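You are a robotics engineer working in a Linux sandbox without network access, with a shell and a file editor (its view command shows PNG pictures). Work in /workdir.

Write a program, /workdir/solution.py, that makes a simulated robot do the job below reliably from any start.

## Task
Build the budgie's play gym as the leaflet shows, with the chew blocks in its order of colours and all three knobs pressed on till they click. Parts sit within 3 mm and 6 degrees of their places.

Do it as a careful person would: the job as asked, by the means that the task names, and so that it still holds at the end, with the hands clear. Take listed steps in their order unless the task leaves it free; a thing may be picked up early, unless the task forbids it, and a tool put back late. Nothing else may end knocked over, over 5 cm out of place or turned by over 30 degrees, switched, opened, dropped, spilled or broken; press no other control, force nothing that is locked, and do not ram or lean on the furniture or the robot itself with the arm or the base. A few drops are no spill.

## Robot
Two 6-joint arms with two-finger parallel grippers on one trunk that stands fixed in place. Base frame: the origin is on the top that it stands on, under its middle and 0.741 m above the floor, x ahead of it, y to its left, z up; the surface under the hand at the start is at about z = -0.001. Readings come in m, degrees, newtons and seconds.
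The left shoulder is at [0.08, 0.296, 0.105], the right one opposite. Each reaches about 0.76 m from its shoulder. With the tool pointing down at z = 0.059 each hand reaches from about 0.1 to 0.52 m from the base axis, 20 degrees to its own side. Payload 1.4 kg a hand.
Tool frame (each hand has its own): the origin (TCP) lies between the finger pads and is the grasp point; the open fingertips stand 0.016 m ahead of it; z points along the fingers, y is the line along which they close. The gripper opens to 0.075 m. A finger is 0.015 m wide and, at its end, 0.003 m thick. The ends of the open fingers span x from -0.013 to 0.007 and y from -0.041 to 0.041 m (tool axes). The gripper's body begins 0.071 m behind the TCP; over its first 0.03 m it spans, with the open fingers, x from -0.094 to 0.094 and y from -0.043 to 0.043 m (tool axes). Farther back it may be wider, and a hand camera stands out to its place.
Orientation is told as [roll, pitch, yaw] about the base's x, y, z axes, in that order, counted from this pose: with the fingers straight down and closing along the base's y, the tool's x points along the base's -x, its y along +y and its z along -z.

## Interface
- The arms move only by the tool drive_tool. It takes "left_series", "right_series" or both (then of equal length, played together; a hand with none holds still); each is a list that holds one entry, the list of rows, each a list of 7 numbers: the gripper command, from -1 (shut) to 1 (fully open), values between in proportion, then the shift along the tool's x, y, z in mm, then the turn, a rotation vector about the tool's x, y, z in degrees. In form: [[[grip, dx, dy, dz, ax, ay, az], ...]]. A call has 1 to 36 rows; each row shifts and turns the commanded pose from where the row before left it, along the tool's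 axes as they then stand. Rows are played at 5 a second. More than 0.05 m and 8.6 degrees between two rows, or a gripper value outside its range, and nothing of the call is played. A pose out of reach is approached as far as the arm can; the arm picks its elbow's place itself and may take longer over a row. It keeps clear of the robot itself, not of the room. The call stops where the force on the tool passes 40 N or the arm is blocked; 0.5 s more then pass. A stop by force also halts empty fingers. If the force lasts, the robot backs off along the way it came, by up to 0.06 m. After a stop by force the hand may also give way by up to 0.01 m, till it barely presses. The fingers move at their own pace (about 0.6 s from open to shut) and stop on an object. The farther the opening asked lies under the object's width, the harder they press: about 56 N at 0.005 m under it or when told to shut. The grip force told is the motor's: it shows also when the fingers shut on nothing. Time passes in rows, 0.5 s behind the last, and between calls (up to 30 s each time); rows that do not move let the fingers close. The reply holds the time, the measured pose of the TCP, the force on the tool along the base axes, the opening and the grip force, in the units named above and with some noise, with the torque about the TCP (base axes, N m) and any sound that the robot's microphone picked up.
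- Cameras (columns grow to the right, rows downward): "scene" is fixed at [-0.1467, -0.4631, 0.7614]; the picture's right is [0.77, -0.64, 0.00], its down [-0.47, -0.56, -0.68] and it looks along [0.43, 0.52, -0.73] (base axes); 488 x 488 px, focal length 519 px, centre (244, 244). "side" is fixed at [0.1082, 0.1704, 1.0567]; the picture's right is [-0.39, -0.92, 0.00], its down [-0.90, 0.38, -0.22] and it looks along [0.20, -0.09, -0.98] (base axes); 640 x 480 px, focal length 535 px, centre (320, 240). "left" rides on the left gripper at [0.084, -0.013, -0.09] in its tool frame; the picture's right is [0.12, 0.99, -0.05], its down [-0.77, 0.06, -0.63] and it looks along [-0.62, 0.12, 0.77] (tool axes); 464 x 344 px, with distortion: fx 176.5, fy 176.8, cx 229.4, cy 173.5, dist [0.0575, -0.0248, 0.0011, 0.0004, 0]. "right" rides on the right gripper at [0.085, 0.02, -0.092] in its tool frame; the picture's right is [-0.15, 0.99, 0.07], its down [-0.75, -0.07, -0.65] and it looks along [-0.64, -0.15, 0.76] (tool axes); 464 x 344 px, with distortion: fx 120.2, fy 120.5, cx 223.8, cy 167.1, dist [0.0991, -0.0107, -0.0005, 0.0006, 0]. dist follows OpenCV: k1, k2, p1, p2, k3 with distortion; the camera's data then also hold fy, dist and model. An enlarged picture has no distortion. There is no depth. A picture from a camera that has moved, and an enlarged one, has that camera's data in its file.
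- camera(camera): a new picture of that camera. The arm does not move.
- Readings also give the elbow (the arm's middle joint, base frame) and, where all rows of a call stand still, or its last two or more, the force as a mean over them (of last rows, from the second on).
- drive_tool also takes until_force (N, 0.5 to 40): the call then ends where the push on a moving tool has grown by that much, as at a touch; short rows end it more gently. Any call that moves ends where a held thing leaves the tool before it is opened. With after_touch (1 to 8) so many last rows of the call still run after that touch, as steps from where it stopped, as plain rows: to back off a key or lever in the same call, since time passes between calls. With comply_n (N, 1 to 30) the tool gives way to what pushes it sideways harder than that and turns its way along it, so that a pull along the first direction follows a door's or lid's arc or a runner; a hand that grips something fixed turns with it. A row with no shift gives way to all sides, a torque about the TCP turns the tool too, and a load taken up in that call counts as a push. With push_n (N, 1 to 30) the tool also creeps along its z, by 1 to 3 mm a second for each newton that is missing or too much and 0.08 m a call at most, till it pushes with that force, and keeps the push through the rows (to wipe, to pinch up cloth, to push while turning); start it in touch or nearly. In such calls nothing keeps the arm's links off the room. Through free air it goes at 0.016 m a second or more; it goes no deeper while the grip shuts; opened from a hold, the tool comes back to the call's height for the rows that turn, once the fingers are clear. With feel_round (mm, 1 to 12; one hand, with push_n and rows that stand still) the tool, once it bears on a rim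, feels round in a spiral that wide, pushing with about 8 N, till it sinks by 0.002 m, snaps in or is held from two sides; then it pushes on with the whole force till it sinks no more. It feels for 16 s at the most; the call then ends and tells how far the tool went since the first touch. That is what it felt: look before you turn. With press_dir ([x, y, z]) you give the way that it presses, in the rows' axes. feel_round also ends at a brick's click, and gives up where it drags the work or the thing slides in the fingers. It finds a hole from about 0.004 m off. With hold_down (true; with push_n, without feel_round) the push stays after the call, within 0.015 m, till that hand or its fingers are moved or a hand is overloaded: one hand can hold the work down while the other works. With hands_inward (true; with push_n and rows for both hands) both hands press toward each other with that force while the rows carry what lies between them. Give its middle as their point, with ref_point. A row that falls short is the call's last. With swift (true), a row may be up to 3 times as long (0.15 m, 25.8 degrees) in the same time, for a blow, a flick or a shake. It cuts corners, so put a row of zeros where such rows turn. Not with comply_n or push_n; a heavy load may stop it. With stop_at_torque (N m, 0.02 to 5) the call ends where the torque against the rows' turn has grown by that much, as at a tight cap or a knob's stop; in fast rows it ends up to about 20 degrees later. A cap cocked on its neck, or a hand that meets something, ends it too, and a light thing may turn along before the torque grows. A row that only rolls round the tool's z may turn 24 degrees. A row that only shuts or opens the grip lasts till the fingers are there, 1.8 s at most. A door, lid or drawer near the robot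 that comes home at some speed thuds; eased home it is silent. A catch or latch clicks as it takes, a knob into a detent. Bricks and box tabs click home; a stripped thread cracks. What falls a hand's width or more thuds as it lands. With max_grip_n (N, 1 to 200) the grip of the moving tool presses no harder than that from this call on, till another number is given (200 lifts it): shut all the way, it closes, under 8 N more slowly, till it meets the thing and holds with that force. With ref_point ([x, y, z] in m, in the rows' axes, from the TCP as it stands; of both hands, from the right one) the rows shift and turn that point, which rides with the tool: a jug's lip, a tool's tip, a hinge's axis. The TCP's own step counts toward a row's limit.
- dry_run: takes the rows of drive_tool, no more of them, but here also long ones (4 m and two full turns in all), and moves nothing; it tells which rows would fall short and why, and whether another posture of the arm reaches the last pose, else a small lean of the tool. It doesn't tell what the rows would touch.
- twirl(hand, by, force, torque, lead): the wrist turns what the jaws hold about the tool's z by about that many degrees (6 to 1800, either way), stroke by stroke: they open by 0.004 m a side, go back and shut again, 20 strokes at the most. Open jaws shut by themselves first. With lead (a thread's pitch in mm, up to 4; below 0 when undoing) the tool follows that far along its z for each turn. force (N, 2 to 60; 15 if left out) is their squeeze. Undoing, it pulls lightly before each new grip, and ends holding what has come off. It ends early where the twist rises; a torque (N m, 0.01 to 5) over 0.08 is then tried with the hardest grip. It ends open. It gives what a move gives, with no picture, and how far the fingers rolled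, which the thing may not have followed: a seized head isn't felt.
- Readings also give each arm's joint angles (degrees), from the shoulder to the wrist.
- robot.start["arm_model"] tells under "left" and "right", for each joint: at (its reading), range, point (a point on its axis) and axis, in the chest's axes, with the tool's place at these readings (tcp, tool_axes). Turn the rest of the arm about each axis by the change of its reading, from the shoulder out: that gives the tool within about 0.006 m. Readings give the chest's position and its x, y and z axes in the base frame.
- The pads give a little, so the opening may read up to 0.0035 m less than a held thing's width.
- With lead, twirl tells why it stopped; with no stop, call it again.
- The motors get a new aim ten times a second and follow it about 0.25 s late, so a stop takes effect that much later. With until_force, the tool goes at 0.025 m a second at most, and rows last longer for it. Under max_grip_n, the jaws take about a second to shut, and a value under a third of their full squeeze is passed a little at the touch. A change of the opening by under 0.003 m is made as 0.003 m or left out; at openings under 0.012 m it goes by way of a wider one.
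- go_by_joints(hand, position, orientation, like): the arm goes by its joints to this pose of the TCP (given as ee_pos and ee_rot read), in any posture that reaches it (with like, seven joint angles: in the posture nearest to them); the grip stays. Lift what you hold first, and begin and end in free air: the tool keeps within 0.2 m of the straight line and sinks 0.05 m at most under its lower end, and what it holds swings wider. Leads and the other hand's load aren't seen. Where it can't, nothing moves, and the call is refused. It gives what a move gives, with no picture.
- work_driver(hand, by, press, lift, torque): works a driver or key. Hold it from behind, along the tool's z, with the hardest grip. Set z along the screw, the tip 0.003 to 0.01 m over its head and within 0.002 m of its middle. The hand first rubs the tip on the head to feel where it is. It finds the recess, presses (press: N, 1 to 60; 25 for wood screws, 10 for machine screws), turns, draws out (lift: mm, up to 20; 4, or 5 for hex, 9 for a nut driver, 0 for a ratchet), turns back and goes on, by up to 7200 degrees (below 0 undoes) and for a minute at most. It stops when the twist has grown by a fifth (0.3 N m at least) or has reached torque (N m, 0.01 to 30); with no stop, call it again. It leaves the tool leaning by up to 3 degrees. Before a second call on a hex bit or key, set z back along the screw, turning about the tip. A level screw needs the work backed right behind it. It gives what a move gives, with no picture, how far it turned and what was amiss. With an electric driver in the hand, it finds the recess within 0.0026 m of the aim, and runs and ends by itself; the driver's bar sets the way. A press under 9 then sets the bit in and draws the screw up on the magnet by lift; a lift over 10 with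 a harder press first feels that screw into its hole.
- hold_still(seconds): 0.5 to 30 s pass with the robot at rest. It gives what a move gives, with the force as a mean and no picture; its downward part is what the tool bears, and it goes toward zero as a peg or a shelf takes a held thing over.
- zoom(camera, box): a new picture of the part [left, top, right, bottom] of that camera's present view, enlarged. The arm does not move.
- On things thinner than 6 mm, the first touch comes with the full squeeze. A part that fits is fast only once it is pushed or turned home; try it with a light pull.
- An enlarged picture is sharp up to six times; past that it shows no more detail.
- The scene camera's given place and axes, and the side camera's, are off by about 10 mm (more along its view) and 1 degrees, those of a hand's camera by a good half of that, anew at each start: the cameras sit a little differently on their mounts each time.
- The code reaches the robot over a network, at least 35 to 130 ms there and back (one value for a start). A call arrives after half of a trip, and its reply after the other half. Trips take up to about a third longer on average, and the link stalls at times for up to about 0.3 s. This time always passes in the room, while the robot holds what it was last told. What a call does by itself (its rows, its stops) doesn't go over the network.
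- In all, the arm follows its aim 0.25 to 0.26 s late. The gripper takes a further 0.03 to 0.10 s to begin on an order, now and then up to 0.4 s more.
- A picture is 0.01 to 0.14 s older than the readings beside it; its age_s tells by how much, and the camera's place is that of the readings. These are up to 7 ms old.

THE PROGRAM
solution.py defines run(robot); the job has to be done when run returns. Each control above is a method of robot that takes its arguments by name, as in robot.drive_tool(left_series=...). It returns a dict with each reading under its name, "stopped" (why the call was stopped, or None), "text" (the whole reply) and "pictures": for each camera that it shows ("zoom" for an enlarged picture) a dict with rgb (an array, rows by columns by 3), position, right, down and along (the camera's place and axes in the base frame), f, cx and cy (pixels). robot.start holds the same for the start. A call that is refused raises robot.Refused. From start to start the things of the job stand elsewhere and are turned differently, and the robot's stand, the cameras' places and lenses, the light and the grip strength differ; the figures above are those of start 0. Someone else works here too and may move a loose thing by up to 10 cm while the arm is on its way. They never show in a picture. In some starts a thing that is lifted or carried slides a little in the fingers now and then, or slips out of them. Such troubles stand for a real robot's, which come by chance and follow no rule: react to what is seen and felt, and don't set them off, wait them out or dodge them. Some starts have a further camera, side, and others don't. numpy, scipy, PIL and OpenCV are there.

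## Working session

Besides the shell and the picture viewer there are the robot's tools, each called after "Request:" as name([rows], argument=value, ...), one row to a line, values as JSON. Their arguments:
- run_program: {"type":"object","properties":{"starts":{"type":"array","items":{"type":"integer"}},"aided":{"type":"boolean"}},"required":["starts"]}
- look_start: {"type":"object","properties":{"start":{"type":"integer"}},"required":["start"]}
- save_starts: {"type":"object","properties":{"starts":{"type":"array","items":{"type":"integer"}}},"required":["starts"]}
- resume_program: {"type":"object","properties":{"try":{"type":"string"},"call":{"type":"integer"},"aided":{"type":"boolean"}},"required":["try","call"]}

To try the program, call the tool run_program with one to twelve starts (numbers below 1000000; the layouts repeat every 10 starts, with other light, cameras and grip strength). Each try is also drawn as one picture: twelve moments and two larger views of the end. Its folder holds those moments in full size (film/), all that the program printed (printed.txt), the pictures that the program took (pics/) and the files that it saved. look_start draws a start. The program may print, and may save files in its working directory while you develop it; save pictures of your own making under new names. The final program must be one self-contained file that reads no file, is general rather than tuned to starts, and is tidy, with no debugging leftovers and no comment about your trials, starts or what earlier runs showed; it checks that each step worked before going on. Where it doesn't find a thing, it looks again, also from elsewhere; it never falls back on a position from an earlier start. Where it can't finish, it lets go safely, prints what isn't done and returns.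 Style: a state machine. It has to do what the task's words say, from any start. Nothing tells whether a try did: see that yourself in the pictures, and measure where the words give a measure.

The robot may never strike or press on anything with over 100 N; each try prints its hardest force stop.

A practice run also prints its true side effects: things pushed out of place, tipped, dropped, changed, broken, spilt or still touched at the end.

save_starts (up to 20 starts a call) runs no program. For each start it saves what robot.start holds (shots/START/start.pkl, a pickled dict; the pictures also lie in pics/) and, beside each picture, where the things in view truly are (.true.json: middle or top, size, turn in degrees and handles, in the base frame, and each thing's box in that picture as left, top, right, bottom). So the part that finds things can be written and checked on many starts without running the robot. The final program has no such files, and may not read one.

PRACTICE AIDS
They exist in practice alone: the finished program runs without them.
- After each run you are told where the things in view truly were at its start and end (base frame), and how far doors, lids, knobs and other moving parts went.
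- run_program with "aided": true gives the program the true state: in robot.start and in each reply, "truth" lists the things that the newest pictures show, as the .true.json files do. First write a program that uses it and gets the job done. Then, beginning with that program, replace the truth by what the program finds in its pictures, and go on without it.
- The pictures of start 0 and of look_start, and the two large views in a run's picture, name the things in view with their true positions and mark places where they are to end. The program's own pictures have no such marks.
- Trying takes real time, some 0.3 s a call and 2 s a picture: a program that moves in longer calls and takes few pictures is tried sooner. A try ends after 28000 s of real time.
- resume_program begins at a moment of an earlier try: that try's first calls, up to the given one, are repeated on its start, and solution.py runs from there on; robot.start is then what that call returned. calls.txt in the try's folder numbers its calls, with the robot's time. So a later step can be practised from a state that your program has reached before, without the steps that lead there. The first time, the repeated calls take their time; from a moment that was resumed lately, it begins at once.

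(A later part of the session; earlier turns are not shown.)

```bash
cd /workdir && ls && wc -l src/*.py && cat lg.sh seg.sh m.sh stub.sh && cat hooks.py
```

```text
boardfits.pkl
boardfits2.pkl
ckpt.py
cmp.py
colstat.py
dev0.py
dev1.py
dev_resume.py
devv.py
diag.py
e1.py
ed.py
fail.pkl
finit.pkl
fl.sh
hooks.py
kin.pkl
lg.sh
lib.py
m.sh
mont.py
o1
o2
off.py
old
p1.txt
p2.txt
pc.py
pics
plantest.py
pt.sh
runs
seg.sh
shares.py
shots
solution.py
src
start0
stub.sh
t1.py
t2.py
t3.py
t4.py
v
views.pkl
   209 src/a_geom.py
   242 src/b_shapes.py
   312 src/c_vision.py
    79 src/d_rig.py
   152 src/e_arm.py
    98 src/f_parts.py
   146 src/g_space.py
   262 src/h_eyes.py
   171 src/i_plan.py
   108 src/j_gauge.py
   235 src/k_fitter.py
   171 src/z_job.py
  2185 total
#!/bin/bash
# lg.sh run [from to] : compact log
sed -n "${2:-1},${3:-\$}p" runs/$1*/log.txt | cut -c13- | sed 's/  */ /g;s/\[ /[/g;s/ \]/]/g;s/^ //;s/ group / /;s/ [a-z][a-z]0\b//g' | awk '/^fit|^STATE|^settled|^width/{printf "%s; ",$0;next}{print}'
#!/bin/bash
# seg.sh run_start pattern before after [nth]
n=$(grep -n "$2" runs/$1/log.txt | sed -n "${5:-1}p" | cut -d: -f1); a=$((n-$3)); [ $a -lt 1 ] && a=1; ./lg.sh $1 $a $((n+$4))
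#!/bin/bash
# m.sh run cols scale ids...
r=$1;c=$2;s=$3;shift 3;f=""
for i in "$@"; do f="$f $(ls runs/$r/fits/$(printf %04d $i)_*.jpg)"; done
python3 -c "
import sys;from mont import mont
mont(sys.argv[1:],'v/a.png',$c,$s,False)" $f
#!/bin/bash
# stub.sh 'args of dev'
cat > /workdir/solution.py <<EOT
exec(open('/workdir/lib.py').read());exec(open('/workdir/hooks.py').read())
def run(robot): dev(robot,$1)
EOT
import os
T0=time.time();LOG=[];NF=[0]
os.makedirs('fits',exist_ok=True)
def overlay(view,bodies,others=(),fit=None):
    im=view.rgb[:,:,::-1].copy()
    for b in bodies:
        if b.T is None: continue
        l=outline(view,b,others,count=160)
        for p in l.pixels: cv2.circle(im,tuple(np.rint(p*8).astype(int)),6,(255,255,0),-1,cv2.LINE_AA,3)
    return im
_fit=Fit.__init__
def fit_init(self,pairs,links,others=(),*a,**k):
    _fit(self,pairs,links,others,*a,**k)
    who=sys._getframe(1).f_code.co_name
    if who in('take_in_rack','take_in_leaflet'): return
    NF[0]+=1
    views=list(dict.fromkeys(v for v,b in pairs));bodies=list(dict.fromkeys(b for v,b in pairs))
    txt=' '.join('%s%.0f'%(b.name.split()[-1][:2],100*self.share(b)) for b in bodies)
    log('  fit',NF[0],who,txt)
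    for i,v in enumerate(views):
        im=overlay(v,[b for vv,b in pairs if vv is v],others)
        cv2.putText(im,'%d %s'%(NF[0],txt),(3,14),0,.45,(0,255,255),1)
        cv2.imwrite('fits/%04d_%d.jpg'%(NF[0],i),im,[cv2.IMWRITE_JPEG_QUALITY,88])
Fit.__init__=fit_init
LF=open('log.txt','w');CLK=[0,0]
def log(*a): print('%4d %6.1f'%(CLK[1],CLK[0]),*a,file=LF,flush=True)
class Spy:
    def __init__(s,robot,side=True):
        s._r=robot;s.start=dict(robot.start);s.Refused=robot.Refused
        if not side: s.start['pictures']={k:v for k,v in s.start['pictures'].items() if k!='side'}
        s.truth=robot.start.get('truth')
    def __getattr__(s,n):
        def f(**k):
            r=getattr(s._r,n)(**k);CLK[1]+=1;CLK[0]=r.get('clock',CLK[0])
            if r.get('truth'): DEV['truth']=r['truth'];jumps(r['truth'])
            if 'heard' in r['text']: log('SOUND',[l for l in r['text'].split('\n') if 'heard' in l],{k:v for k,v in r.items() if not k.startswith(('left','right','chest','text','pict','truth','clock','stopped'))})
            if r.get('stopped'): log('STOPPED',r['stopped'])
            return r
        return f
exec(open('/workdir/ckpt.py').read())
def CHECKPOINT(job,st):
    if st is State.CHOOSE:
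        pickle.dump((state(job),DEV.get('truth'),CLK),open('ck%d.pkl'%CLK[1],'wb'));return 'ck%d'%CLK[1]
    return ''
NM={'play gym board':'board','top beam':'beam','yellow swing':'swing','ladder rung':'rung','treat cup':'cup'}
DEV={}
def TRUE(part):
    tr=DEV.get('truth');w=DEV['job'].world
    if not tr: return ''
    tb=[t for t in tr if t['name']=='play gym board']
    if not tb: return ''
    B=pose(tb[0]['centre'],Z*tb[0]['yaw']*DEG)@pose(-15*w.scale*MM*Z)
    mine=apply(inverse(w.board.T),part.middle)
    c=[(apply(inverse(B),t['centre'])-mine,t['tilt']) for t in tr if NM.get(t['name'],t['name'])==part.name or t['name']=='%s chew %s'%(part.colour,part.name)]
    if not c: return ''
    e,tilt=min(c,key=lambda e:norm(e[0]))
    return 'T%s %s'%((w.board.T[:3,:3]@e*1e3).round(0),tilt)

def dev(robot,src=None,side=None):
    n=int(os.getcwd().split('start')[-1])
    if src:
        st,_,clk=pickle.load(open('/workdir/runs/%s_start%d/%s.pkl'%(src[0],n,src[1] if isinstance(src[1],str) else 'ck%d'%src[1][n]),'rb'))
        CLK[1]=clk[1]
        spy=Spy(robot);spy.start['pictures']=st['lenses']
        DEV['job']=job=restore(Job(spy),st);job.run(State.CHOOSE)
    else:
        DEV['job']=job=Job(Spy(robot,side=n%3==0 if side is None else side));job.run()

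KN={}
def jumps(tr):
    job=DEV.get('job')
    if not job or not job.plan: return
    for t in tr:
        c=np.array(t['centre'])
        same=[p for p in job.world.things if NM.get(t['name'],t['name'])==p.name or t['name']=='%s chew %s'%(p.colour,p.name)]
        if not same or any(a.held in same for a in job.arms.values()): continue
        d=min([norm(p.middle-c) for p in same if p.T is not None]+[1])
        k=KN.setdefault(t['name'],[])
        if d>0.014 and min([norm(c-x) for x in k]+[1])>0.01:
            log('MOVED',t['name'],c*1e3,t['tilt'],'by %.0f'%(d*1e3));k.append(c)
```

```bash
cd /workdir && cat src/k_fitter.py src/z_job.py
```

```text
# ---------------------------------------------------------------- handling parts

HOVER, ENTRY = 0.0045, 0.007
SHOULDER_JOINT, FINE_JOINTS = 1, [1, 3, 4, 5]
WIGGLE = turns(Z, 6)[:, :3, 0]


class Fitter:
    def __init__(self, gauge, planner):
        self.gauge, self.planner, self.world = gauge, planner, gauge.world

    def vantage(self, arm, T):
        """Joint angles a little way back from a tool pose, with the hand as clear of things as it can be."""
        ups, backs = corners((0, 0.015, 0.03), (0.03, 0.045, 0.06), [0]).T[:2]
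        q = joints_for(arm.hand, np.array([shifted(T, up * Z) @ pose(-back * Z) for up, back in zip(ups, backs)]))
        gaps = self.world.gaps(arm, q, arm.opening, self.world.obstacles())[0]
        return q[np.argmax(np.minimum(gaps, 0.022) - 0.1 * ups - 0.05 * backs - (arm.room(q) < DEG))]

    def sight(self, arm, part, off):
        """Measures a part that is about to be picked up."""
        expected = part.T
        if not (self.gauge.group(arm, part.base, part.box, off).share(part) > 0.42 if part.base else self.gauge.loose(arm, part, off)):
            part.T = expected
            raise Lost(part.base or part)
        moved = offset(part.T, expected, part.shape.middle)
        log('  moved',moved/spread(1,1))
        if norm(moved[:3]) > 14 * MM or norm(moved[3:]) > 10 * DEG:
            raise Setback(f"the {part.name} has moved")

    def pick(self, plan):
        arm, part, to_tool = plan.arm, plan.part, inverse(plan.hold)
        arm.opening = plan.grip.width + PICK_SLACK
        self.world.go(arm, self.vantage(arm, part.T @ to_tool))
        self.sight(arm, part, 6)
        arm.glide(part.T @ to_tool @ pose(-STANDOFF * Z), part.T @ to_tool)
        self.sight(arm, part, 1.5)
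        for _ in range(3):
            if norm(offset(arm.T, part.T @ to_tool)[:3]) > 1.6 * MM:
                arm.glide(part.T @ to_tool)
        log('  settled',twist(inverse(part.T@to_tool)@arm.T)/spread(1,1))
        arm.grip(0)
        log('  width %.1f of %.1f'%(arm.width*1e3,plan.grip.width*1e3))
        if abs(arm.width + MM - plan.grip.width) > 3 * MM:
            arm.grip(plan.grip.width + PICK_SLACK)
            raise Setback(f"the fingers missed the {part.name}")
        arm.held, arm.hold, arm.first_hold, part.base, part.seat = part, plan.hold, plan.hold, None, None
        arm.glide(shifted(arm.T, self.planner.rise(part, part.T) * Z))
        self.check_hold(arm)

    def check_hold(self, arm, views=()):
        """Measures the held part, and tells whether it still sits about as it did."""
        before = arm.hold
        if not self.gauge.hold(arm, views):
            raise Setback(f"the {arm.held.name} is not seen in the fingers")
        log('  hold',twist(arm.hold@inverse(before))/spread(1,1))
        return norm(rotvec(arm.hold @ inverse(before))) < 4 * DEG

    def costs(self, arm, berth):
        return self.planner.rate(arm, arm.held, berth, arm.hold[None], np.array([arm.width]), RELEASE_SLACK)[0]

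    def carry(self, arm, berth):
        """Takes the held part to the outer end of the berth's best way, and returns that way's number."""
        for _ in range(3):
            costs = self.costs(arm, berth)
            if not np.isfinite(costs).any():
                break
            self.world.go(arm, joints_for(arm.hand, berth.ways[costs.argmin(), -1] @ inverse(arm.hold)))
            if self.check_hold(arm):
                return costs.argmin()
        raise Setback(f"the {arm.held.name} sits badly in the fingers")

    def look(self, arm, place, number, off=0):
        """Measures the held part against its place, and returns the way to it."""
        part = arm.held
        points = apply(shifted(goal_of(self.world, place), place.depth * self.world.scale * MM * Z), part.shape.box)
        if "post" in place.name:
            points[:, 2] = np.minimum(points[:, 2], points[:, 2].min() + 0.03)
        else:
            points = np.vstack([points, part.box])
        fit = self.gauge.group(arm, self.world.board, points, off)
        if fit.share(self.world.board) < 0.55 or any(fit.lacks(below.part) for below in place.supports):
            raise Lost(self.world.board)
        if fit.share(part) < 0.66 and not self.check_hold(arm, [view for view, body in fit.pairs if body is part]):
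            raise Setback(f"the {part.name} has turned in the fingers")
        way = self.planner.berth_in(place, part).ways[number]
        log('  seen',offset(part.T,way[0])/spread(1,1),TRUE(part))
        return way

    def trim(self, arm, mouth):
        """The turns of the shoulder and the wrist that bring the held part to a pose, and by how much
        it would miss if the shoulder alone turned."""
        part = arm.held
        foot = np.r_[part.middle[:2], part.box[:, 2].min()]
        levers = np.r_[1, 1, 1, 0.02, 0.02, 0.7 * norm((part.box - foot)[:, :2]).max()]
        wanted = -offset(part.T, mouth, apply(inverse(part.T), foot)) * levers
        J, change = jacobian(arm.hand, arm.q, foot) * levers[:, None], np.zeros(6)
        change[FINE_JOINTS] = np.linalg.lstsq(J[:, FINE_JOINTS], wanted, rcond=None)[0]
        return change, norm((wanted - J[:, SHOULDER_JOINT] * wanted[2] / J[2, SHOULDER_JOINT])[[0, 1, 5]])

    def dip(self, arm, q, distance):
        """The joint angles with the shoulder alone turned till the held part is so much lower."""
        return q - np.eye(6)[SHOULDER_JOINT] * distance / jacobian(arm.hand, q, arm.held.middle)[2, SHOULDER_JOINT]

    def aim(self, arm, place, number, way, bias):
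        """Lines the part up just over its place. The big joints move in jerks, so the wrist makes the last corrections."""
        for attempt in range(5):
            hover = self.dip(arm, joints_for(arm.hand, shifted(way[1], bias) @ inverse(arm.hold)), -HOVER)
            for _ in range(2):
                if np.any(np.abs(hover - arm.q)[:3] > 0.45 * DEG) or arm.held.T[2, 3] < way[1, 2, 3] + 1.5 * MM:
                    arm.glide(tool_pose(arm.hand, hover))
            for _ in range(4 if attempt else 0):
                change, miss = self.trim(arm, shifted(way[1], bias))
                if miss > 0.5 * MM:
                    arm.follow((arm.q + change * (np.arange(6) > 2))[None])
            way = self.look(arm, place, number)
            log('  miss %.2f'%(1e3*self.trim(arm, shifted(way[1], bias))[1]))
            if self.trim(arm, shifted(way[1], bias))[1] < (0.55 + 0.15 * attempt) * MM:
                break
        return way

    def enter(self, arm, way):
        """Lowers the part into the mouth of its place, rocking it lightly if it stays on the rim."""
        part = arm.held
        commands = arm.commands_for(np.linspace(arm.q, self.dip(arm, arm.q, part.T[2, 3] - way[1, 2, 3] + ENTRY), 5)[1:])[0]
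        arm.play(commands)
        log('  entered',offset(part.T,way[1])/spread(1,1))
        if part.T[2, 3] > way[1, 2, 3] - 3 * MM:
            arm.lean(commands[-1], part.middle, [*(2 * WIGGLE), *(3 * WIGGLE - 2 * Z), -Z], 1)
            log('  rocked',offset(part.T,way[1])/spread(1,1))
        return part.T[2, 3] < way[1, 2, 3] - 3 * MM

    def push_home(self, arm, place, number, way):
        """Slides the part down to its seat, and tells whether it got there."""
        part = arm.held
        seat = shifted(way[0], offset(part.T, way[0])[:3] * [0.5, 0.5, 0])
        path = arm.paced(arm.line(seat @ inverse(arm.hold)), 0.04)
        commands = arm.commands_for(path)[0]
        for rows in np.array_split(np.arange(len(path)), 1 + int((part.T[2, 3] - seat[2, 3]) / 0.02)):
            arm.play(commands[rows])
            log('  down',offset(part.T,way[0])/spread(1,1))
            if arm.T[2, 3] > tool_pose(arm.hand, path[rows[-1]])[2, 3] + 0.015:
                return False
        for push, rock in ((3, 0), (7, 1.5), (14, 2)):
            arm.lean(commands[-1], part.middle, [*(rock * WIGGLE[:6 * bool(rock)] - push * Z), -push * Z])
            log('  pushed',offset(part.T,way[0])/spread(1,1))
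            arm.relax()
            if -self.look(arm, place, number)[0, 2, 3] + part.T[2, 3] < 2 * MM:
                return True
        return False

    def press_on(self, arm, place, number, way):
        """Presses a knob that sits on its pin harder and harder, and tells whether it clicked."""
        part, clicked = arm.held, "heard" in arm.reply["text"]
        arm.relax()
        way = self.look(arm, place, number)
        if norm(offset(part.T, way[1])[:2]) > 2 * MM or part.T[2, 3] > way[1, 2, 3] - 2 * MM:
            return False
        rest = arm.command
        for push in range(4, 40, 4):
            before = part.middle
            if not clicked:
                arm.lean(rest, part.middle, [-push * Z], 3)
                clicked = "heard" in arm.reply["text"]
                log('  pushed',push,offset(part.T,way[0])/spread(1,1),arm.reply[arm.hand+'_contact_force'],TRUE(part))
            if norm(part.middle - before) > 9 * MM:
                break
        arm.relax()
        self.look(arm, place, number)
        return clicked

    def insert(self, arm, place):
        part = arm.held
        number = self.carry(arm, self.planner.berth_in(place, part))
        way = self.look(arm, place, number, 4)
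        for bias in (0 * Z, 0 * Z, *(1.5 * MM * turns(Z, 4)[[0, 2, 1, 3], :3, 0])):
            way = self.aim(arm, place, number, way, bias)
            if self.enter(arm, way) and (self.press_on if "knob" in place.name else self.push_home)(arm, place, number, way):
                return self.leave(arm, place, number)
            arm.relax()
            arm.glide(shifted(arm.T, (way[1, 2, 3] + HOVER - part.T[2, 3]) * Z))
        raise Setback(f"the {part.name} would not go in")

    def hang(self, arm, place):
        """Brings the swing's hooks round the beam and lets it down."""
        number = self.carry(arm, self.planner.berth_in(place, arm.held))
        way = self.look(arm, place, number, 4)
        for stages in ([6], [5, 4], [3], [2], [1, 0]):
            arm.glide(*way[stages] @ inverse(arm.hold), speed=0.05)
            way = self.look(arm, place, number)
            log('  stage',stages,offset(arm.held.T,way[stages[-1]],0.086*Z)/spread(1,1))
        self.leave(arm, place, number)

    def let_go(self, arm):
        arm.held = None
        arm.grip(arm.width + RELEASE_SLACK + MM)
        arm.glide(arm.T @ pose(-STANDOFF * Z), tool_pose(arm.hand, self.vantage(arm, arm.T)))

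    def back_off(self, arm):
        """Gets a hand out from among things: straight up with what it holds, else backward with open fingers."""
        arm.relax()
        if arm.held:
            arm.glide(shifted(arm.T, self.planner.rise(arm.held, arm.held.T) * Z))
        elif min(self.world.gaps(arm, arm.q[None], arm.width, self.world.obstacles())) < 0.015:
            self.world.travel(arm, self.vantage(arm, arm.T))

    def leave(self, arm, place, number):
        """Lets go of a part in its place and checks that it stays there."""
        part, board = arm.held, self.world.board
        goal = goal_of(self.world, place) @ part.kind.symmetries[number % len(part.kind.symmetries)]
        host = place.hosts[0][0].part if len(place.hosts) == 1 else board
        self.let_go(arm)
        part.T, part.base, place.part = goal, board, part
        part.seat = Link(part, PLAY.get(part.name, SNUG), host)
        if not self.gauge.seated(arm, part):
            part.base, part.seat, place.part = None, None, None
            raise Lost(part)

    def set_down(self, arm, spots):
        """Lays the held part on the table at the first of the spots that suits the way it is held."""
        part = arm.held
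        offers = []
        for T in spots:
            offers.append((self.costs(arm, berth := self.planner.berth_at(part, T)).min(), berth))
            if offers[-1][0] < 6:
                break
        berth = min(offers, key=lambda offer: offer[0])[1]
        T = berth.ways[self.carry(arm, berth), 0]
        commands = arm.commands_for(arm.paced(arm.line(T @ inverse(arm.hold)), 0.04))[0]
        arm.play(commands)
        arm.lean(commands[-1], part.middle, [-1.5 * Z])
        arm.relax()
        part.T = T
        self.let_go(arm)


# ---------------------------------------------------------------- the state machine

PATIENCE = 8  # setbacks in a row before the job is given up


class State(Enum):
    WAKE = auto()
    CALIBRATE = auto()
    READ = auto()
    SURVEY = auto()
    CHOOSE = auto()
    PICK = auto()
    SET_DOWN = auto()
    FIT = auto()
    INSPECT = auto()
    RECOVER = auto()
    GIVE_UP = auto()
    DONE = auto()


class Job:
    """Each state is a method that does its step, checks it and returns the next state."""

    def __init__(self, robot):
        self.robot, self.rig = robot, Rig()
        self.arms = {hand: Arm(robot, hand, self.rig) for hand in HANDS}
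        self.world = World(self.rig, self.arms)
        self.eyes, self.planner = Eyes(robot, self.world), Planner(self.world)
        self.gauge = Gauge(self.eyes)
        self.fitter = Fitter(self.gauge, self.planner)
        self.places, self.plan, self.last_seen = [], None, None
        self.setbacks, self.interrupted = [], None

    @property
    def place(self):
        """The next place to fill."""
        return next((place for place in self.places if not place.part), None)

    def run(self, state=State.WAKE):
        while state is not State.DONE:
            log('STATE',state.name,CHECKPOINT(self,state))
            try:
                state = getattr(self, state.name.lower())()
            except (Setback, self.robot.Refused) as setback:
                print(f"{state.name}: {setback}")
                log('SETBACK',setback)
                self.setbacks.append(setback)
                if isinstance(setback, Lost) and setback.thing in self.world.parts:
                    self.forget(setback.thing)
                self.interrupted = self.interrupted if state is State.RECOVER else state
                state = State.RECOVER if len(self.setbacks) <= PATIENCE else State.GIVE_UP

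    def spares(self):
        """The parts at hand that suit the next place."""
        return [part for part in self.world.standing() if self.place.takes(part) and part.base is not self.world.board]

    def require(self, things, near=None):
        if not self.eyes.find(things, near):
            raise Setback("not found: " + ", ".join(thing.name for thing in things if thing.T is None))

    def forget(self, thing):
        """Notes that a thing has to be looked for, and so has all that was fitted onto it."""
        self.last_seen = self.last_seen if thing.T is None else thing.middle
        thing.base, thing.seat = None, None
        self.world.put(thing, None)
        for place in self.places:
            if place.part and (place.part is thing or not all(below.part for below in place.supports)):
                place.part.T, place.part.base, place.part.seat, place.part = None, None, None, None

    def wake(self):
        """Draws the hands back and finds how their cameras sit."""
        for arm in self.arms.values():
            bearing = arm.q[0] / DEG * np.sign(ARM_BASE[arm.hand][1])
            drawn_back = posture(arm.hand, bearing, 0.2, max(arm.T[2, 3], 0.17), 8)
            arm.follow(arm.paced(np.linspace(arm.q, drawn_back, 30), 0.15))
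        for arm in self.arms.values():
            for bearing in (20, -20, 55):
                self.world.travel(arm, posture(arm.hand, bearing, 0.17, 0.13, -12))
                if self.eyes.calibrate_mount(arm):
                    break
            self.world.park(arm)
        return State.CALIBRATE

    def calibrate(self):
        """Finds the board, the rack and the leaflet, and learns the arms' errors from how they see the board."""
        world, eyes = self.world, self.eyes
        for count in (6, 6):
            self.require([world.board])
            for arm in self.arms.values():
                for camera in eyes.fixed:
                    eyes.sight_board(camera)
                eyes.calibrate_arm(arm, count)
                world.park(arm)
            world.rescale()
            self.require([world.rack, world.leaflet], 0.5 * X)
        return State.READ

    def read(self):
        colours = self.eyes.read_order()
        print("The blocks go on in this order:", ", ".join(colours))
        self.places = leaflet_places(colours)
        return State.SURVEY

    def survey(self):
        for arm in self.arms.values():
            self.world.park(arm)
        self.require([self.world.board, self.world.rack], self.last_seen)
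        self.eyes.find(self.world.parts, self.last_seen, thorough=self.plan is not None)
        if self.plan and self.plan.arm.held:
            return State.FIT if self.plan.stopover is None and self.place.takes(self.plan.part) else State.SET_DOWN
        if self.place and not self.spares():
            raise Setback(f"no {self.place.name} is to be found")
        return State.CHOOSE

    def choose(self):
        """Picks the part, the arm and the grip for the next place."""
        if self.place is None:
            return State.INSPECT
        if not self.spares():
            return State.SURVEY
        plans = [self.planner.plan(part, self.planner.berth_in(self.place, part), 0.7 * len(self.setbacks)) for part in self.spares()]
        self.plan = min(plans, key=lambda plan: plan.cost)
        log('PLACE',self.place.name,self.plan.arm.hand,'%.1f'%self.plan.cost,'stopover' if self.plan.stopover is not None else '')
        if not np.isfinite(self.plan.cost):
            raise Lost(self.plan.part)
        return State.PICK

    def pick(self):
        self.fitter.pick(self.plan)
        return State.FIT if self.plan.stopover is None else State.SET_DOWN

    def set_down(self):
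        spots = [] if self.plan.stopover is None else [self.plan.stopover]
        self.fitter.set_down(self.plan.arm, [*spots, *self.planner.free_places(self.plan.part)])
        return State.CHOOSE

    def fit(self):
        (self.fitter.hang if self.place.name == "swing" else self.fitter.insert)(self.plan.arm, self.place)
        self.setbacks.clear()
        return State.CHOOSE

    def inspect(self):
        for arm in self.arms.values():
            self.world.park(arm)
        return State.DONE

    def recover(self):
        """Frees the hands and works out what has to be found again."""
        setback, world = self.setbacks[-1], self.world
        for arm in self.arms.values():
            self.fitter.back_off(arm)
        if not self.places:
            return self.interrupted
        if not isinstance(setback, Lost):
            return State.SET_DOWN if self.plan and self.plan.arm.held and len(self.setbacks) % 2 == 0 else State.SURVEY
        if setback.thing.T is not None:
            gone = self.gauge.check(setback.thing)
            for thing in [setback.thing] if setback.thing in gone else gone:
                log('GONE',thing.name)
                self.forget(thing)
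        return State.SURVEY

    def give_up(self):
        print("Not done:", ", ".join(place.name for place in self.places if not place.part) or "anything")
        return State.DONE


def run(robot):
    Job(robot).run()
```

```bash
cd /workdir && cat src/f_parts.py src/j_gauge.py src/e_arm.py
```

```text
# ---------------------------------------------------------------- the things on the table, and how they can be gripped

UPRIGHT = np.eye(4)
LEANS = (-33, -22, -11, 0, 10, 20, 30, 38, 45)
STEEP_LEANS = (-60, -45, 53, 62, 75)


@dataclass
class Grip:
    T: np.ndarray  # the tool's pose on the part
    width: float
    cost: float


def pinches(scale, point, across, down, width, depth, leans=LEANS, cants=(0,), cost=0.0):
    """Grips that close along `across` on a point, with the fingertips `depth` farther down than it.
    They lean about the closing line; on a round rod they may also cant about the rod."""
    grips = []
    for lean, cant in itertools.product(np.multiply(leans, DEG), np.multiply(cants, DEG)):
        spare = depth * scale - 6 * abs(np.sin(lean)) - width / 2 * abs(np.sin(cant))
        overlap = np.clip(spare / max(np.cos(lean), 0.5), 3, 15)
        T = frame_from(np.multiply(point, scale * MM), across, down) @ spin(X, cant) @ spin(Y, -lean)
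        awkward = cost + 0.8 * (lean - 10 * DEG) ** 2 + 8 * cant ** 2
        grips.append(Grip(T @ pose((-MM, 0, (overlap - 16) * MM)), width * scale * MM, awkward))
    return grips


class Kind:
    """What things of one kind share. Of the ways that it may rest on a level top, the first is the usual one;
    `patch` is the size in square millimetres that its colour shows in a picture, around the point `anchor`,
    and `mark` is the piece of it that is looked for first."""

    def __init__(self, scale, pieces, patch, symmetries=(UPRIGHT,), rests=(UPRIGHT,), grips=(), anchor=None, mark=None):
        self.shape, self.mark, self.patch = Shape(pieces, scale), Shape(mark or pieces, scale), patch * MM ** 2
        self.symmetries, self.grips = np.array(symmetries), [grip for group in grips for grip in group]
        self.anchor = self.shape.middle if anchor is None else np.multiply(anchor, scale * MM)
        self.rests = [shifted(T, -np.r_[apply(T, self.anchor)[:2], apply(T, self.shape.points)[:, 2].min()]) for T in rests]


def kit(s):
    """The kinds of things by name, at the scale s."""
    lying, over, all_round, ways = spin(X, np.pi / 2), spin(X, np.pi), turns(Z, 24), (1, -1)
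    every_lean, high_leans = LEANS + STEEP_LEANS, (-60, -30, -15, 0, 10, 20, 30, 40, 50, 60, 75, 90)

    def knob(radius, height):
        grips = [pinches(s, (0, 0, 0.5 * height), Y, -Z, 2 * radius, 0.5 * height - 3, every_lean),
                 pinches(s, (0, 0, 0.4 * height), Y, Z, 2 * radius, 7, (-45, -30, 40, 50, 60), cost=1)]
        return Kind(s, knob_pieces(radius, height), 3.6 * radius ** 2, all_round, (UPRIGHT, lying, over), grips)

    return {
        "board": Kind(s, board_pieces(), 36000, anchor=(0, 0, 24)),
        "rack": Kind(s, rack_pieces(), 15000, anchor=(0, -2, 18), mark=rack_pieces()[:1]),
        "leaflet": Kind(1, leaflet_pieces(), 5500, anchor=apply(PAGE, (120.7, 45, 0)), mark=plan_pieces()),
        "ball": Kind(1, ball_pieces(), 3200, all_round, anchor=(0, 0, 35)),
        "ladder side": Kind(s, side_pieces(), 4500, rests=(lying, inverse(lying), UPRIGHT), anchor=(10, 0, 32), grips=[
            *(pinches(s, (33, 0, 66), way * Y, -Z, 9.8, 10, every_lean) for way in ways),
            *(pinches(s, (35.9, 0, 76), way * X, -Z, 35.8, 12, every_lean, cost=0.3) for way in ways)]),
        "rung": Kind(s, rung_pieces(), 900, products(all_round, turns(Y, 2)), (lying,), [
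            pinches(s, (0, 0, -z), X, -Y, 14, 5.5, cost=z / 40) for z in (2, 7, 12)]),
        "chew post": Kind(s, post_pieces(116.5, 34), 1300, all_round, (lying,), [
            *(pinches(s, (0, 0, z), Y, -Z, 10, 14, high_leans, cost=z / 100) for z in (65, 85, 103)),
            pinches(s, (0, 0, 70), Y, -Z, 10, 8, (-75, -60, 60, 75), cost=1.5)]),
        "swing post": Kind(s, post_pieces(192, 170), 3000, all_round, (lying,), [
            *(pinches(s, (0, 0, z), Y, -Z, 18, 14, high_leans, cost=z / 100) for z in (100, 120, 140, 158)),
            pinches(s, (0, 0, 110), Y, -Z, 18, 8, (-75, -60, 60, 75, 90), cost=2)]),
        "cup": Kind(s, cup_pieces(), 1100, all_round, (UPRIGHT, lying, over), [
            pinches(s, (0, 0, 27), Y, -Z, 44, 11, every_lean), pinches(s, (0, 0, 10), Y, Z, 44, 11, every_lean, cost=1)]),
        "block": Kind(s, pierced_pieces(0, 30, 18), 1000, products(turns(Z, 4), turns(X, 2)), (UPRIGHT, lying), [
            pinches(s, (0, 0, 3), Y, -Z, 30, 9, every_lean)]),
        "purple knob": knob(10, 20.5),
        "red knob": knob(12, 24),
        "beam": Kind(s, beam_pieces(), 2300, products(turns(Z, 2), turns(X, 2)), (UPRIGHT, lying), [
            pinches(s, (x, 0, 0), Y, -Z, 12, 5, cants=(-18, -9, 0, 9, 18), cost=abs(x) / 60) for x in (0, 30)]),
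        "swing": Kind(s, swing_pieces(), 1100, rests=(spin(X, -86.5 * DEG), spin(X, 87.4 * DEG)), anchor=(0, 0, 0), grips=[
            pinches(s, (x, 0, 0), way * Z, face * Y, 14, 5.5, (-20, 0, 15, 30), (-22, 0, 22), abs(x) / 60)
            for way in ways for face in ways for x in (-20, 0, 20)])}


class Thing(Body):
    """A thing of the job. Its pose is None while it is not found; `base` is the board or rack that carries it,
    and `seat` tells how it sits there."""

    def __init__(self, name, colour):
        super().__init__(name, None, colour=colour)
        self.kind, self.base, self.seat = None, None, None


# How loosely a part sits where it belongs.
PLAY = {"ladder side": leeway(0.4, (1.5, 0.2, 0.3)), "rung": leeway((0.6, 0.6, 2), 0.7), "block": leeway(0.5, (0.5, 0.5, 6)),
        "beam": leeway((1.5, 1.5, 0.5), (2, 0.3, 1)), "swing": leeway((2, 4, 1), (3, 0.5, 0.7))}
SNUG = leeway((0.3, 0.3, 0.5), 0.6)
BLOCK_COLOURS = ("blue", "orange", "green", "pink")
THINGS = ([("board", "wood"), ("rack", "rack"), ("leaflet", None), ("ball", "lime")]
          + [("ladder side", "green")] * 2 + [("rung", "wood")] * 3 + [("swing post", "wood")] * 2 + [("red knob", "red")] * 2
          + [("block", colour) for colour in BLOCK_COLOURS]
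          + [("chew post", "wood"), ("beam", "wood"), ("cup", "white"), ("purple knob", "purple"), ("swing", "yellow")])


# ---------------------------------------------------------------- measuring at close range

def level_frame(body, point):
    """Level axes at a point, told in a body's frame."""
    return inverse(body.T) @ pose(point)


def grip_link(arm):
    """How a held part may sit: it can slide and swivel between the pads, and a bar can also roll."""
    room = leeway((1.2, 0.3, 1.2), (0.35, 1.5, 0.35), inverse(arm.hold))
    roll = np.r_[0, 0, 0, X] * 3 * DEG * (arm.held.name in ("beam", "swing"))
    slid = twist(inverse(arm.T) @ arm.held.T @ inverse(arm.first_hold)) * [1, 0, 1, 0, 1, 0]
    return Link(arm.held, np.linalg.cholesky(room @ room.T + np.outer(roll, roll)), mean=arm.T @ pose(slid[:3], slid[3:]) @ arm.first_hold)


SIGHTED = {"ladder side": 0.42}  # seen edge-on, it shows less of its outline than other parts


class Gauge:
    """Measures with a hand's camera. The tool's pose counts as exact, so things end where they lie as seen from it."""

    def __init__(self, eyes):
        self.eyes, self.world = eyes, eyes.world

    def loose(self, arm, part, off):
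        """Measures a part that lies by itself, about `off` millimetres from where it is thought to be."""
        view, others = self.eyes.snap(arm.hand, part.box, (10 + 2 * off) * MM), self.world.standing()
        level = level_frame(part, part.middle)
        turn = 1 if abs(part.T[2, 2]) < 0.9 or len(part.kind.symmetries) < 24 else 0.01
        expected, best = part.T, (0, part.T)
        for off in (off, off, 1.5 * off):
            search([(view, part)], part, [expected], leeway((off, off, off / 3), (0, 0, off * turn), level), others)
            share = Fit([(view, part)], [Link(part, leeway(2, (0.4, 0.4, 2 * turn), level))], others).share(part)
            best = max(best, (share, part.T), key=lambda entry: entry[0])
            if share > 0.7:
                break
        part.T = best[1]
        return best[0] > SIGHTED.get(part.name, 0.55)

    def hold(self, arm, views=()):
        """Measures how the part sits in the fingers, even if it has slid, in the given views or a new one."""
        part, others, best = arm.held, self.world.standing(), (0.5, None)
        pairs = [(view, part) for view in views or [self.eyes.snap(arm.hand, part.box, 0.02)]]
        for slide, swivel in ((0, 0), (2, 3), (5, 10), (10, 25)):
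            if slide:
                search(pairs, part, [arm.T @ arm.hold], leeway((slide, 0, slide), (0, swivel, 0), inverse(arm.hold)), others)
            share = Fit(pairs, [grip_link(arm)], others).share(part)
            best = max(best, (share - slide ** 0.5 / 30, part.T), key=lambda entry: entry[0])
            if best[0] > 0.8:
                break
        if best[1] is not None:
            arm.hold = inverse(arm.T) @ best[1]
        part.T = arm.T @ arm.hold
        return best[1] is not None

    def second_views(self, points, others):
        """Close pictures of points over the board by those fixed cameras that can see them, each with its camera's link."""
        board, eyes = self.world.board, self.eyes
        for camera in eyes.fixed:
            frame, T = eyes.frames[camera], eyes.fixed_pose(camera)
            arms = [body for arm in self.world.arms.values() for body in arm.bodies()]
            if camera in self.world.rig.sightings and hidden_by(arms + FIXTURES, T[:3, 3], points).mean() < 0.6:
                view = eyes.snap(camera, points, 0.04)
                frame.T = board.T @ inverse(self.world.rig.board) @ T
                yield view, Link(frame, leeway(2, 0.3, level_frame(frame, points.mean(0))), board)

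    def group(self, arm, base, points, off=0):
        """Measures the board or the rack, all that it carries and the part in the hand, most closely near the points."""
        world, held = self.world, [arm.held] if arm.held else []
        views = [self.eyes.snap(arm.hand, base.box, 0.02), self.eyes.snap(arm.hand, points, 0.015)]
        riders, level, others = world.riders(base), level_frame(base, points.mean(0)), world.standing() + held
        if arm.held:
            arm.held.T = arm.T @ arm.hold
        if off:
            search([(views[0], body) for body in (base, *riders)], base, [base.T], leeway((off, off, 2), (0.4, 0.4, off / 3), level), others, 300)
        links = [Link(base, leeway((3, 3, 2), (0.5, 0.5, 1), level), mean=levelled(base.T, world.rig.table))]
        links += [part.seat for part in riders] + [grip_link(arm) for _ in held]
        for view, link in self.second_views(points, others) if base is world.board else ():
            views.append(view)
            links.append(link)
        fit = Fit(list(itertools.product(views, (base, *riders, *held))), links, others, (0.6, 0.3, 0.1, 0))
        if arm.held:
            arm.hold = inverse(arm.T) @ arm.held.T
        return fit

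    def check(self, base):
        """Looks the board or the rack over from two sides, and returns those of it and its riders that aren't there."""
        group = [base, *self.world.riders(base)]
        points, best = np.array([body.middle for body in group] + [*base.box]), {}
        for _ in range(2):
            fit = self.group(self.world.arms[self.eyes.face(points)], base, points, 8)
            best |= {body: max(fit.share(body), best.get(body, 0)) for body in group if len(fit.hits(body)) > 40}
            if min(best.get(body, 0) for body in group) > 0.55:
                break
        return [body for body, share in best.items() if share < (0.6 if body is base else 0.45)]

    def seated(self, arm, part):
        """Whether a part is seen in its place on the board, from where the hand is or else from elsewhere."""
        for look in range(3):
            arm = self.world.arms[self.eyes.face(part.box)] if look else arm
            share = self.group(arm, self.world.board, part.box, 5 * bool(look)).share(part)
            off = offset(part.seat.relative(), part.seat.mean, part.shape.middle)
            log('  sits %.2f'%share,off/spread(1,1),TRUE(part))
            if share > 0.5 and norm(off[:3]) < 3 * MM and norm(off[3:5]) < 6 * DEG:
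                return True
        return False


# ---------------------------------------------------------------- moving an arm

WIDE_OPEN = 0.075
ROW_TIME = 0.2


class Setback(Exception):
    """Something did not go as planned; the state machine takes stock and tries again."""


class Lost(Setback):
    def __init__(self, thing):
        super().__init__(f"the {thing.name} is not where it was")
        self.thing = thing


class Arm:
    """One arm. Its poses and joint angles are true ones, unless they are called readings or commands."""

    def __init__(self, robot, hand, rig):
        self.robot, self.hand, self.rig = robot, hand, rig
        self.note(robot.start)
        self.command, self.opening = self.reading, WIDE_OPEN
        self.told_mount = inverse(tool_pose(hand, self.reading)) @ camera_pose(robot.start["pictures"][hand])
        self.mount = self.told_mount
        self.drag, self.sag = np.array([0.3, 0.25, 0.25, 0.65, 0.6, 0.7]) * DEG, np.zeros(6)
        self.held, self.hold, self.first_hold = None, None, None

    def note(self, reply):
        T = pose(reply[f"{self.hand}_ee_pos"])
        T[:3, :3] = Rotation.from_euler("xyz", reply[f"{self.hand}_ee_rot"], degrees=True).as_matrix() * [-1, 1, -1]
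        self.reading, self.width, self.reply = joints_for(self.hand, T), reply[f"{self.hand}_width"], reply

    @property
    def T(self):
        return self.rig.true_pose(self.hand, self.reading)

    @property
    def q(self):
        return joints_for(self.hand, self.T)

    def room(self, q):
        """How far the readings of the tightest joint are from the end of its range."""
        return joint_room(self.rig.readings(self.hand, q, 1))

    def gripper(self, T):
        """The fingers, then the rest of the gripper, with the tool at T."""
        return [Body("gripper", shapes[side], T @ pose(side * self.width / 2 * Y), margin=0.7 * MM)
                for shapes in (FINGERS, SLIDES) for side in (1, -1)] + [Body("gripper", PALM, T, margin=3 * MM)]

    def bodies(self):
        T, points, axes = arm_chain(self.hand, self.q)
        limbs = [Body("arm", limb, frame_from(points[k], axes[1], unit(points[k + 1] - points[k])), margin=8 * MM)
                 for k, limb in enumerate(LIMBS, 1)]
        motor = Body("arm", WRIST_MOTOR, frame_from(points[4], axes[1], -axes[4]), margin=4 * MM)
        return self.gripper(T) + limbs + [motor, Body("camera", CAMERA, T @ self.mount)]

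    def balls(self, q, width, laden=False):
        """Centres and radii of balls that fill the hand, its load and the forearm, and their distances from the upper arm."""
        T, points, axes = arm_chain(self.hand, q)
        own = np.vstack([HAND_BALLS, [*apply(self.mount, -0.011 * Z), 0.022, 0]])
        if laden and self.held:
            own = np.vstack([own, np.pad(apply(self.hold, self.held.shape.skin), ((0, 0), (0, 2)))])
        centres = apply(T, own[:, :3]) + T[:, None, :3, 1] * (np.reshape(width, (-1, 1)) * own[:, 4])[..., None]
        shoulder, upper = points[:, 1:2], points[:, 2:3] - points[:, 1:2]
        along = np.clip(((centres - shoulder) * upper).sum(-1, keepdims=True) / UPPER_ARM ** 2, 0, 1)
        apart = norm(centres - shoulder - along * upper) - 0.057
        forearm = points[:, 2:3] + np.linspace(0, 1, 6)[:, None] * (points[:, 3:4] - points[:, 2:3])
        wrist = points[:, 4:5] - np.array([[0], [0.04], [0.068]]) * axes[:, 4:5]
        return (np.concatenate([centres, forearm, wrist], 1), np.r_[own[:, 3], np.full(6, 0.05), 0.045, 0.04, 0.04],
                np.pad(apart, ((0, 0), (0, 9)), constant_values=1))

    def steps(self, path):
        """The tool's shift and turn from each set of joint angles to the next."""
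        poses = tool_pose(self.hand, path)
        return twist(inverse(poses[:-1]) @ poses[1:])

    def play(self, commands, **options):
        """Sends a row for each set of commanded joint angles, or several where one would be too long."""
        stops = np.vstack([self.command, np.clip(commands, JOINT_LOW, JOINT_HIGH)])
        cuts = 1 + (norm(self.steps(stops).reshape(-1, 2, 3)) / [0.047, 8.1 * DEG]).max(1).astype(int)
        commands = np.vstack([np.linspace(a, b, cut + 1)[1:] for a, b, cut in zip(stops, stops[1:], cuts)])
        rows = np.insert(self.steps(np.vstack([self.command, commands])) / spread(1, 1), 0, 2 * self.opening / WIDE_OPEN - 1, 1)
        for first in range(0, len(rows), 36):
            self.note(self.robot.drive_tool(**{f"{self.hand}_series": [rows[first:first + 36].tolist()]}, **options))
            self.command = commands[:first + 36][-1]
            if self.held:
                self.held.T = self.T @ self.hold
            halt = self.reply["stopped"] or ("out of reach" in self.reply["text"] and "a pose was out of reach")
            if halt:
                self.command = self.reading
            if self.held and self.width < 4 * MM:
                dropped, self.held = self.held, None
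                raise Lost(dropped)
            if halt:
                raise Setback(halt)

    def slack(self, readings, ways):
        """How far the commands must lead the readings to overcome the joints' friction."""
        return self.sag + ways * (self.drag + 0.13 * DEG * np.abs(weight_torques(self.hand, readings)))

    def commands_for(self, path):
        """Commands that take the joints along a path, and the way in which each joint moves last (0 if it stays)."""
        readings = self.rig.readings(self.hand, path)
        turning, way, ways = self.reading, np.zeros(6), []
        for reading in readings:
            way = np.where(np.abs(reading - turning) > 0.1 * DEG, np.sign(reading - turning), way)
            turning = np.where((reading - turning) * way > 0, reading, turning)
            ways.append(way)
        ways = np.array(ways)
        return np.where(ways != 0, readings + self.slack(readings, ways), self.command), way

    def follow(self, path, **options):
        """Moves through free air along a path of joint angles, and learns the joints' friction from where they stop."""
        before = self.reading
        commands, way = self.commands_for(path)
        self.play(np.vstack([commands, commands[-1]]), **options)
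        miss = (self.command - self.reading - self.slack(self.reading, way)) * (np.abs(self.reading - before) > 1.5 * DEG)
        miss = np.clip(miss, -0.6 * DEG, 0.6 * DEG)
        self.sag, self.drag = self.sag + 0.15 * miss, np.maximum(self.drag + 0.15 * way * miss, 0)

    def paced(self, path, speed):
        """Picks rows from a fine path so that the tool starts and stops gently. The speed may differ from step to step."""
        steps = self.steps(path)
        marks = np.r_[0, np.cumsum(np.maximum(norm(steps[:, :3]), 0.38 * norm(steps[:, 3:])) / speed + 1e-9)]
        count = int(np.ceil(marks[-1] / ROW_TIME + 1.7))
        strides = np.minimum(np.minimum(np.arange(1, count + 1) / 2, (np.arange(count, 0, -1) - 0.5) / 2.5), 1)
        return np.stack([np.interp(np.cumsum(strides) / strides.sum() * marks[-1], marks, joint) for joint in path.T], 1)

    def line(self, *poses):
        """A fine path of joint angles from here through the poses."""
        legs = [between(a, b, np.linspace(0, 1, 12)) for a, b in zip((self.T, *poses), poses)]
        return joints_for(self.hand, np.concatenate(legs))

    def glide(self, *poses, speed=0.06):
        self.follow(self.paced(self.line(*poses), speed))

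    def lean(self, rest, point, forces, rows=2):
        """Presses with one force after another at a point of the tool, which rests at the commanded joints `rest`."""
        stops = [self.command, *(rest + leaning_on(self.hand, self.q, point, force) for force in forces)]
        self.play(np.vstack([np.linspace(a, b, rows + 1)[1:] for a, b in zip(stops, stops[1:])]))

    def relax(self):
        """Stops pressing on whatever the tool touches."""
        for _ in range(1 + (np.abs(self.command - self.reading).max() > 4 * DEG)):
            self.play(np.linspace(self.command, self.reading + self.sag, 4)[1:])

    def grip(self, opening):
        self.opening = float(np.clip(opening, 0, WIDE_OPEN))
        self.play(self.command[None])
```

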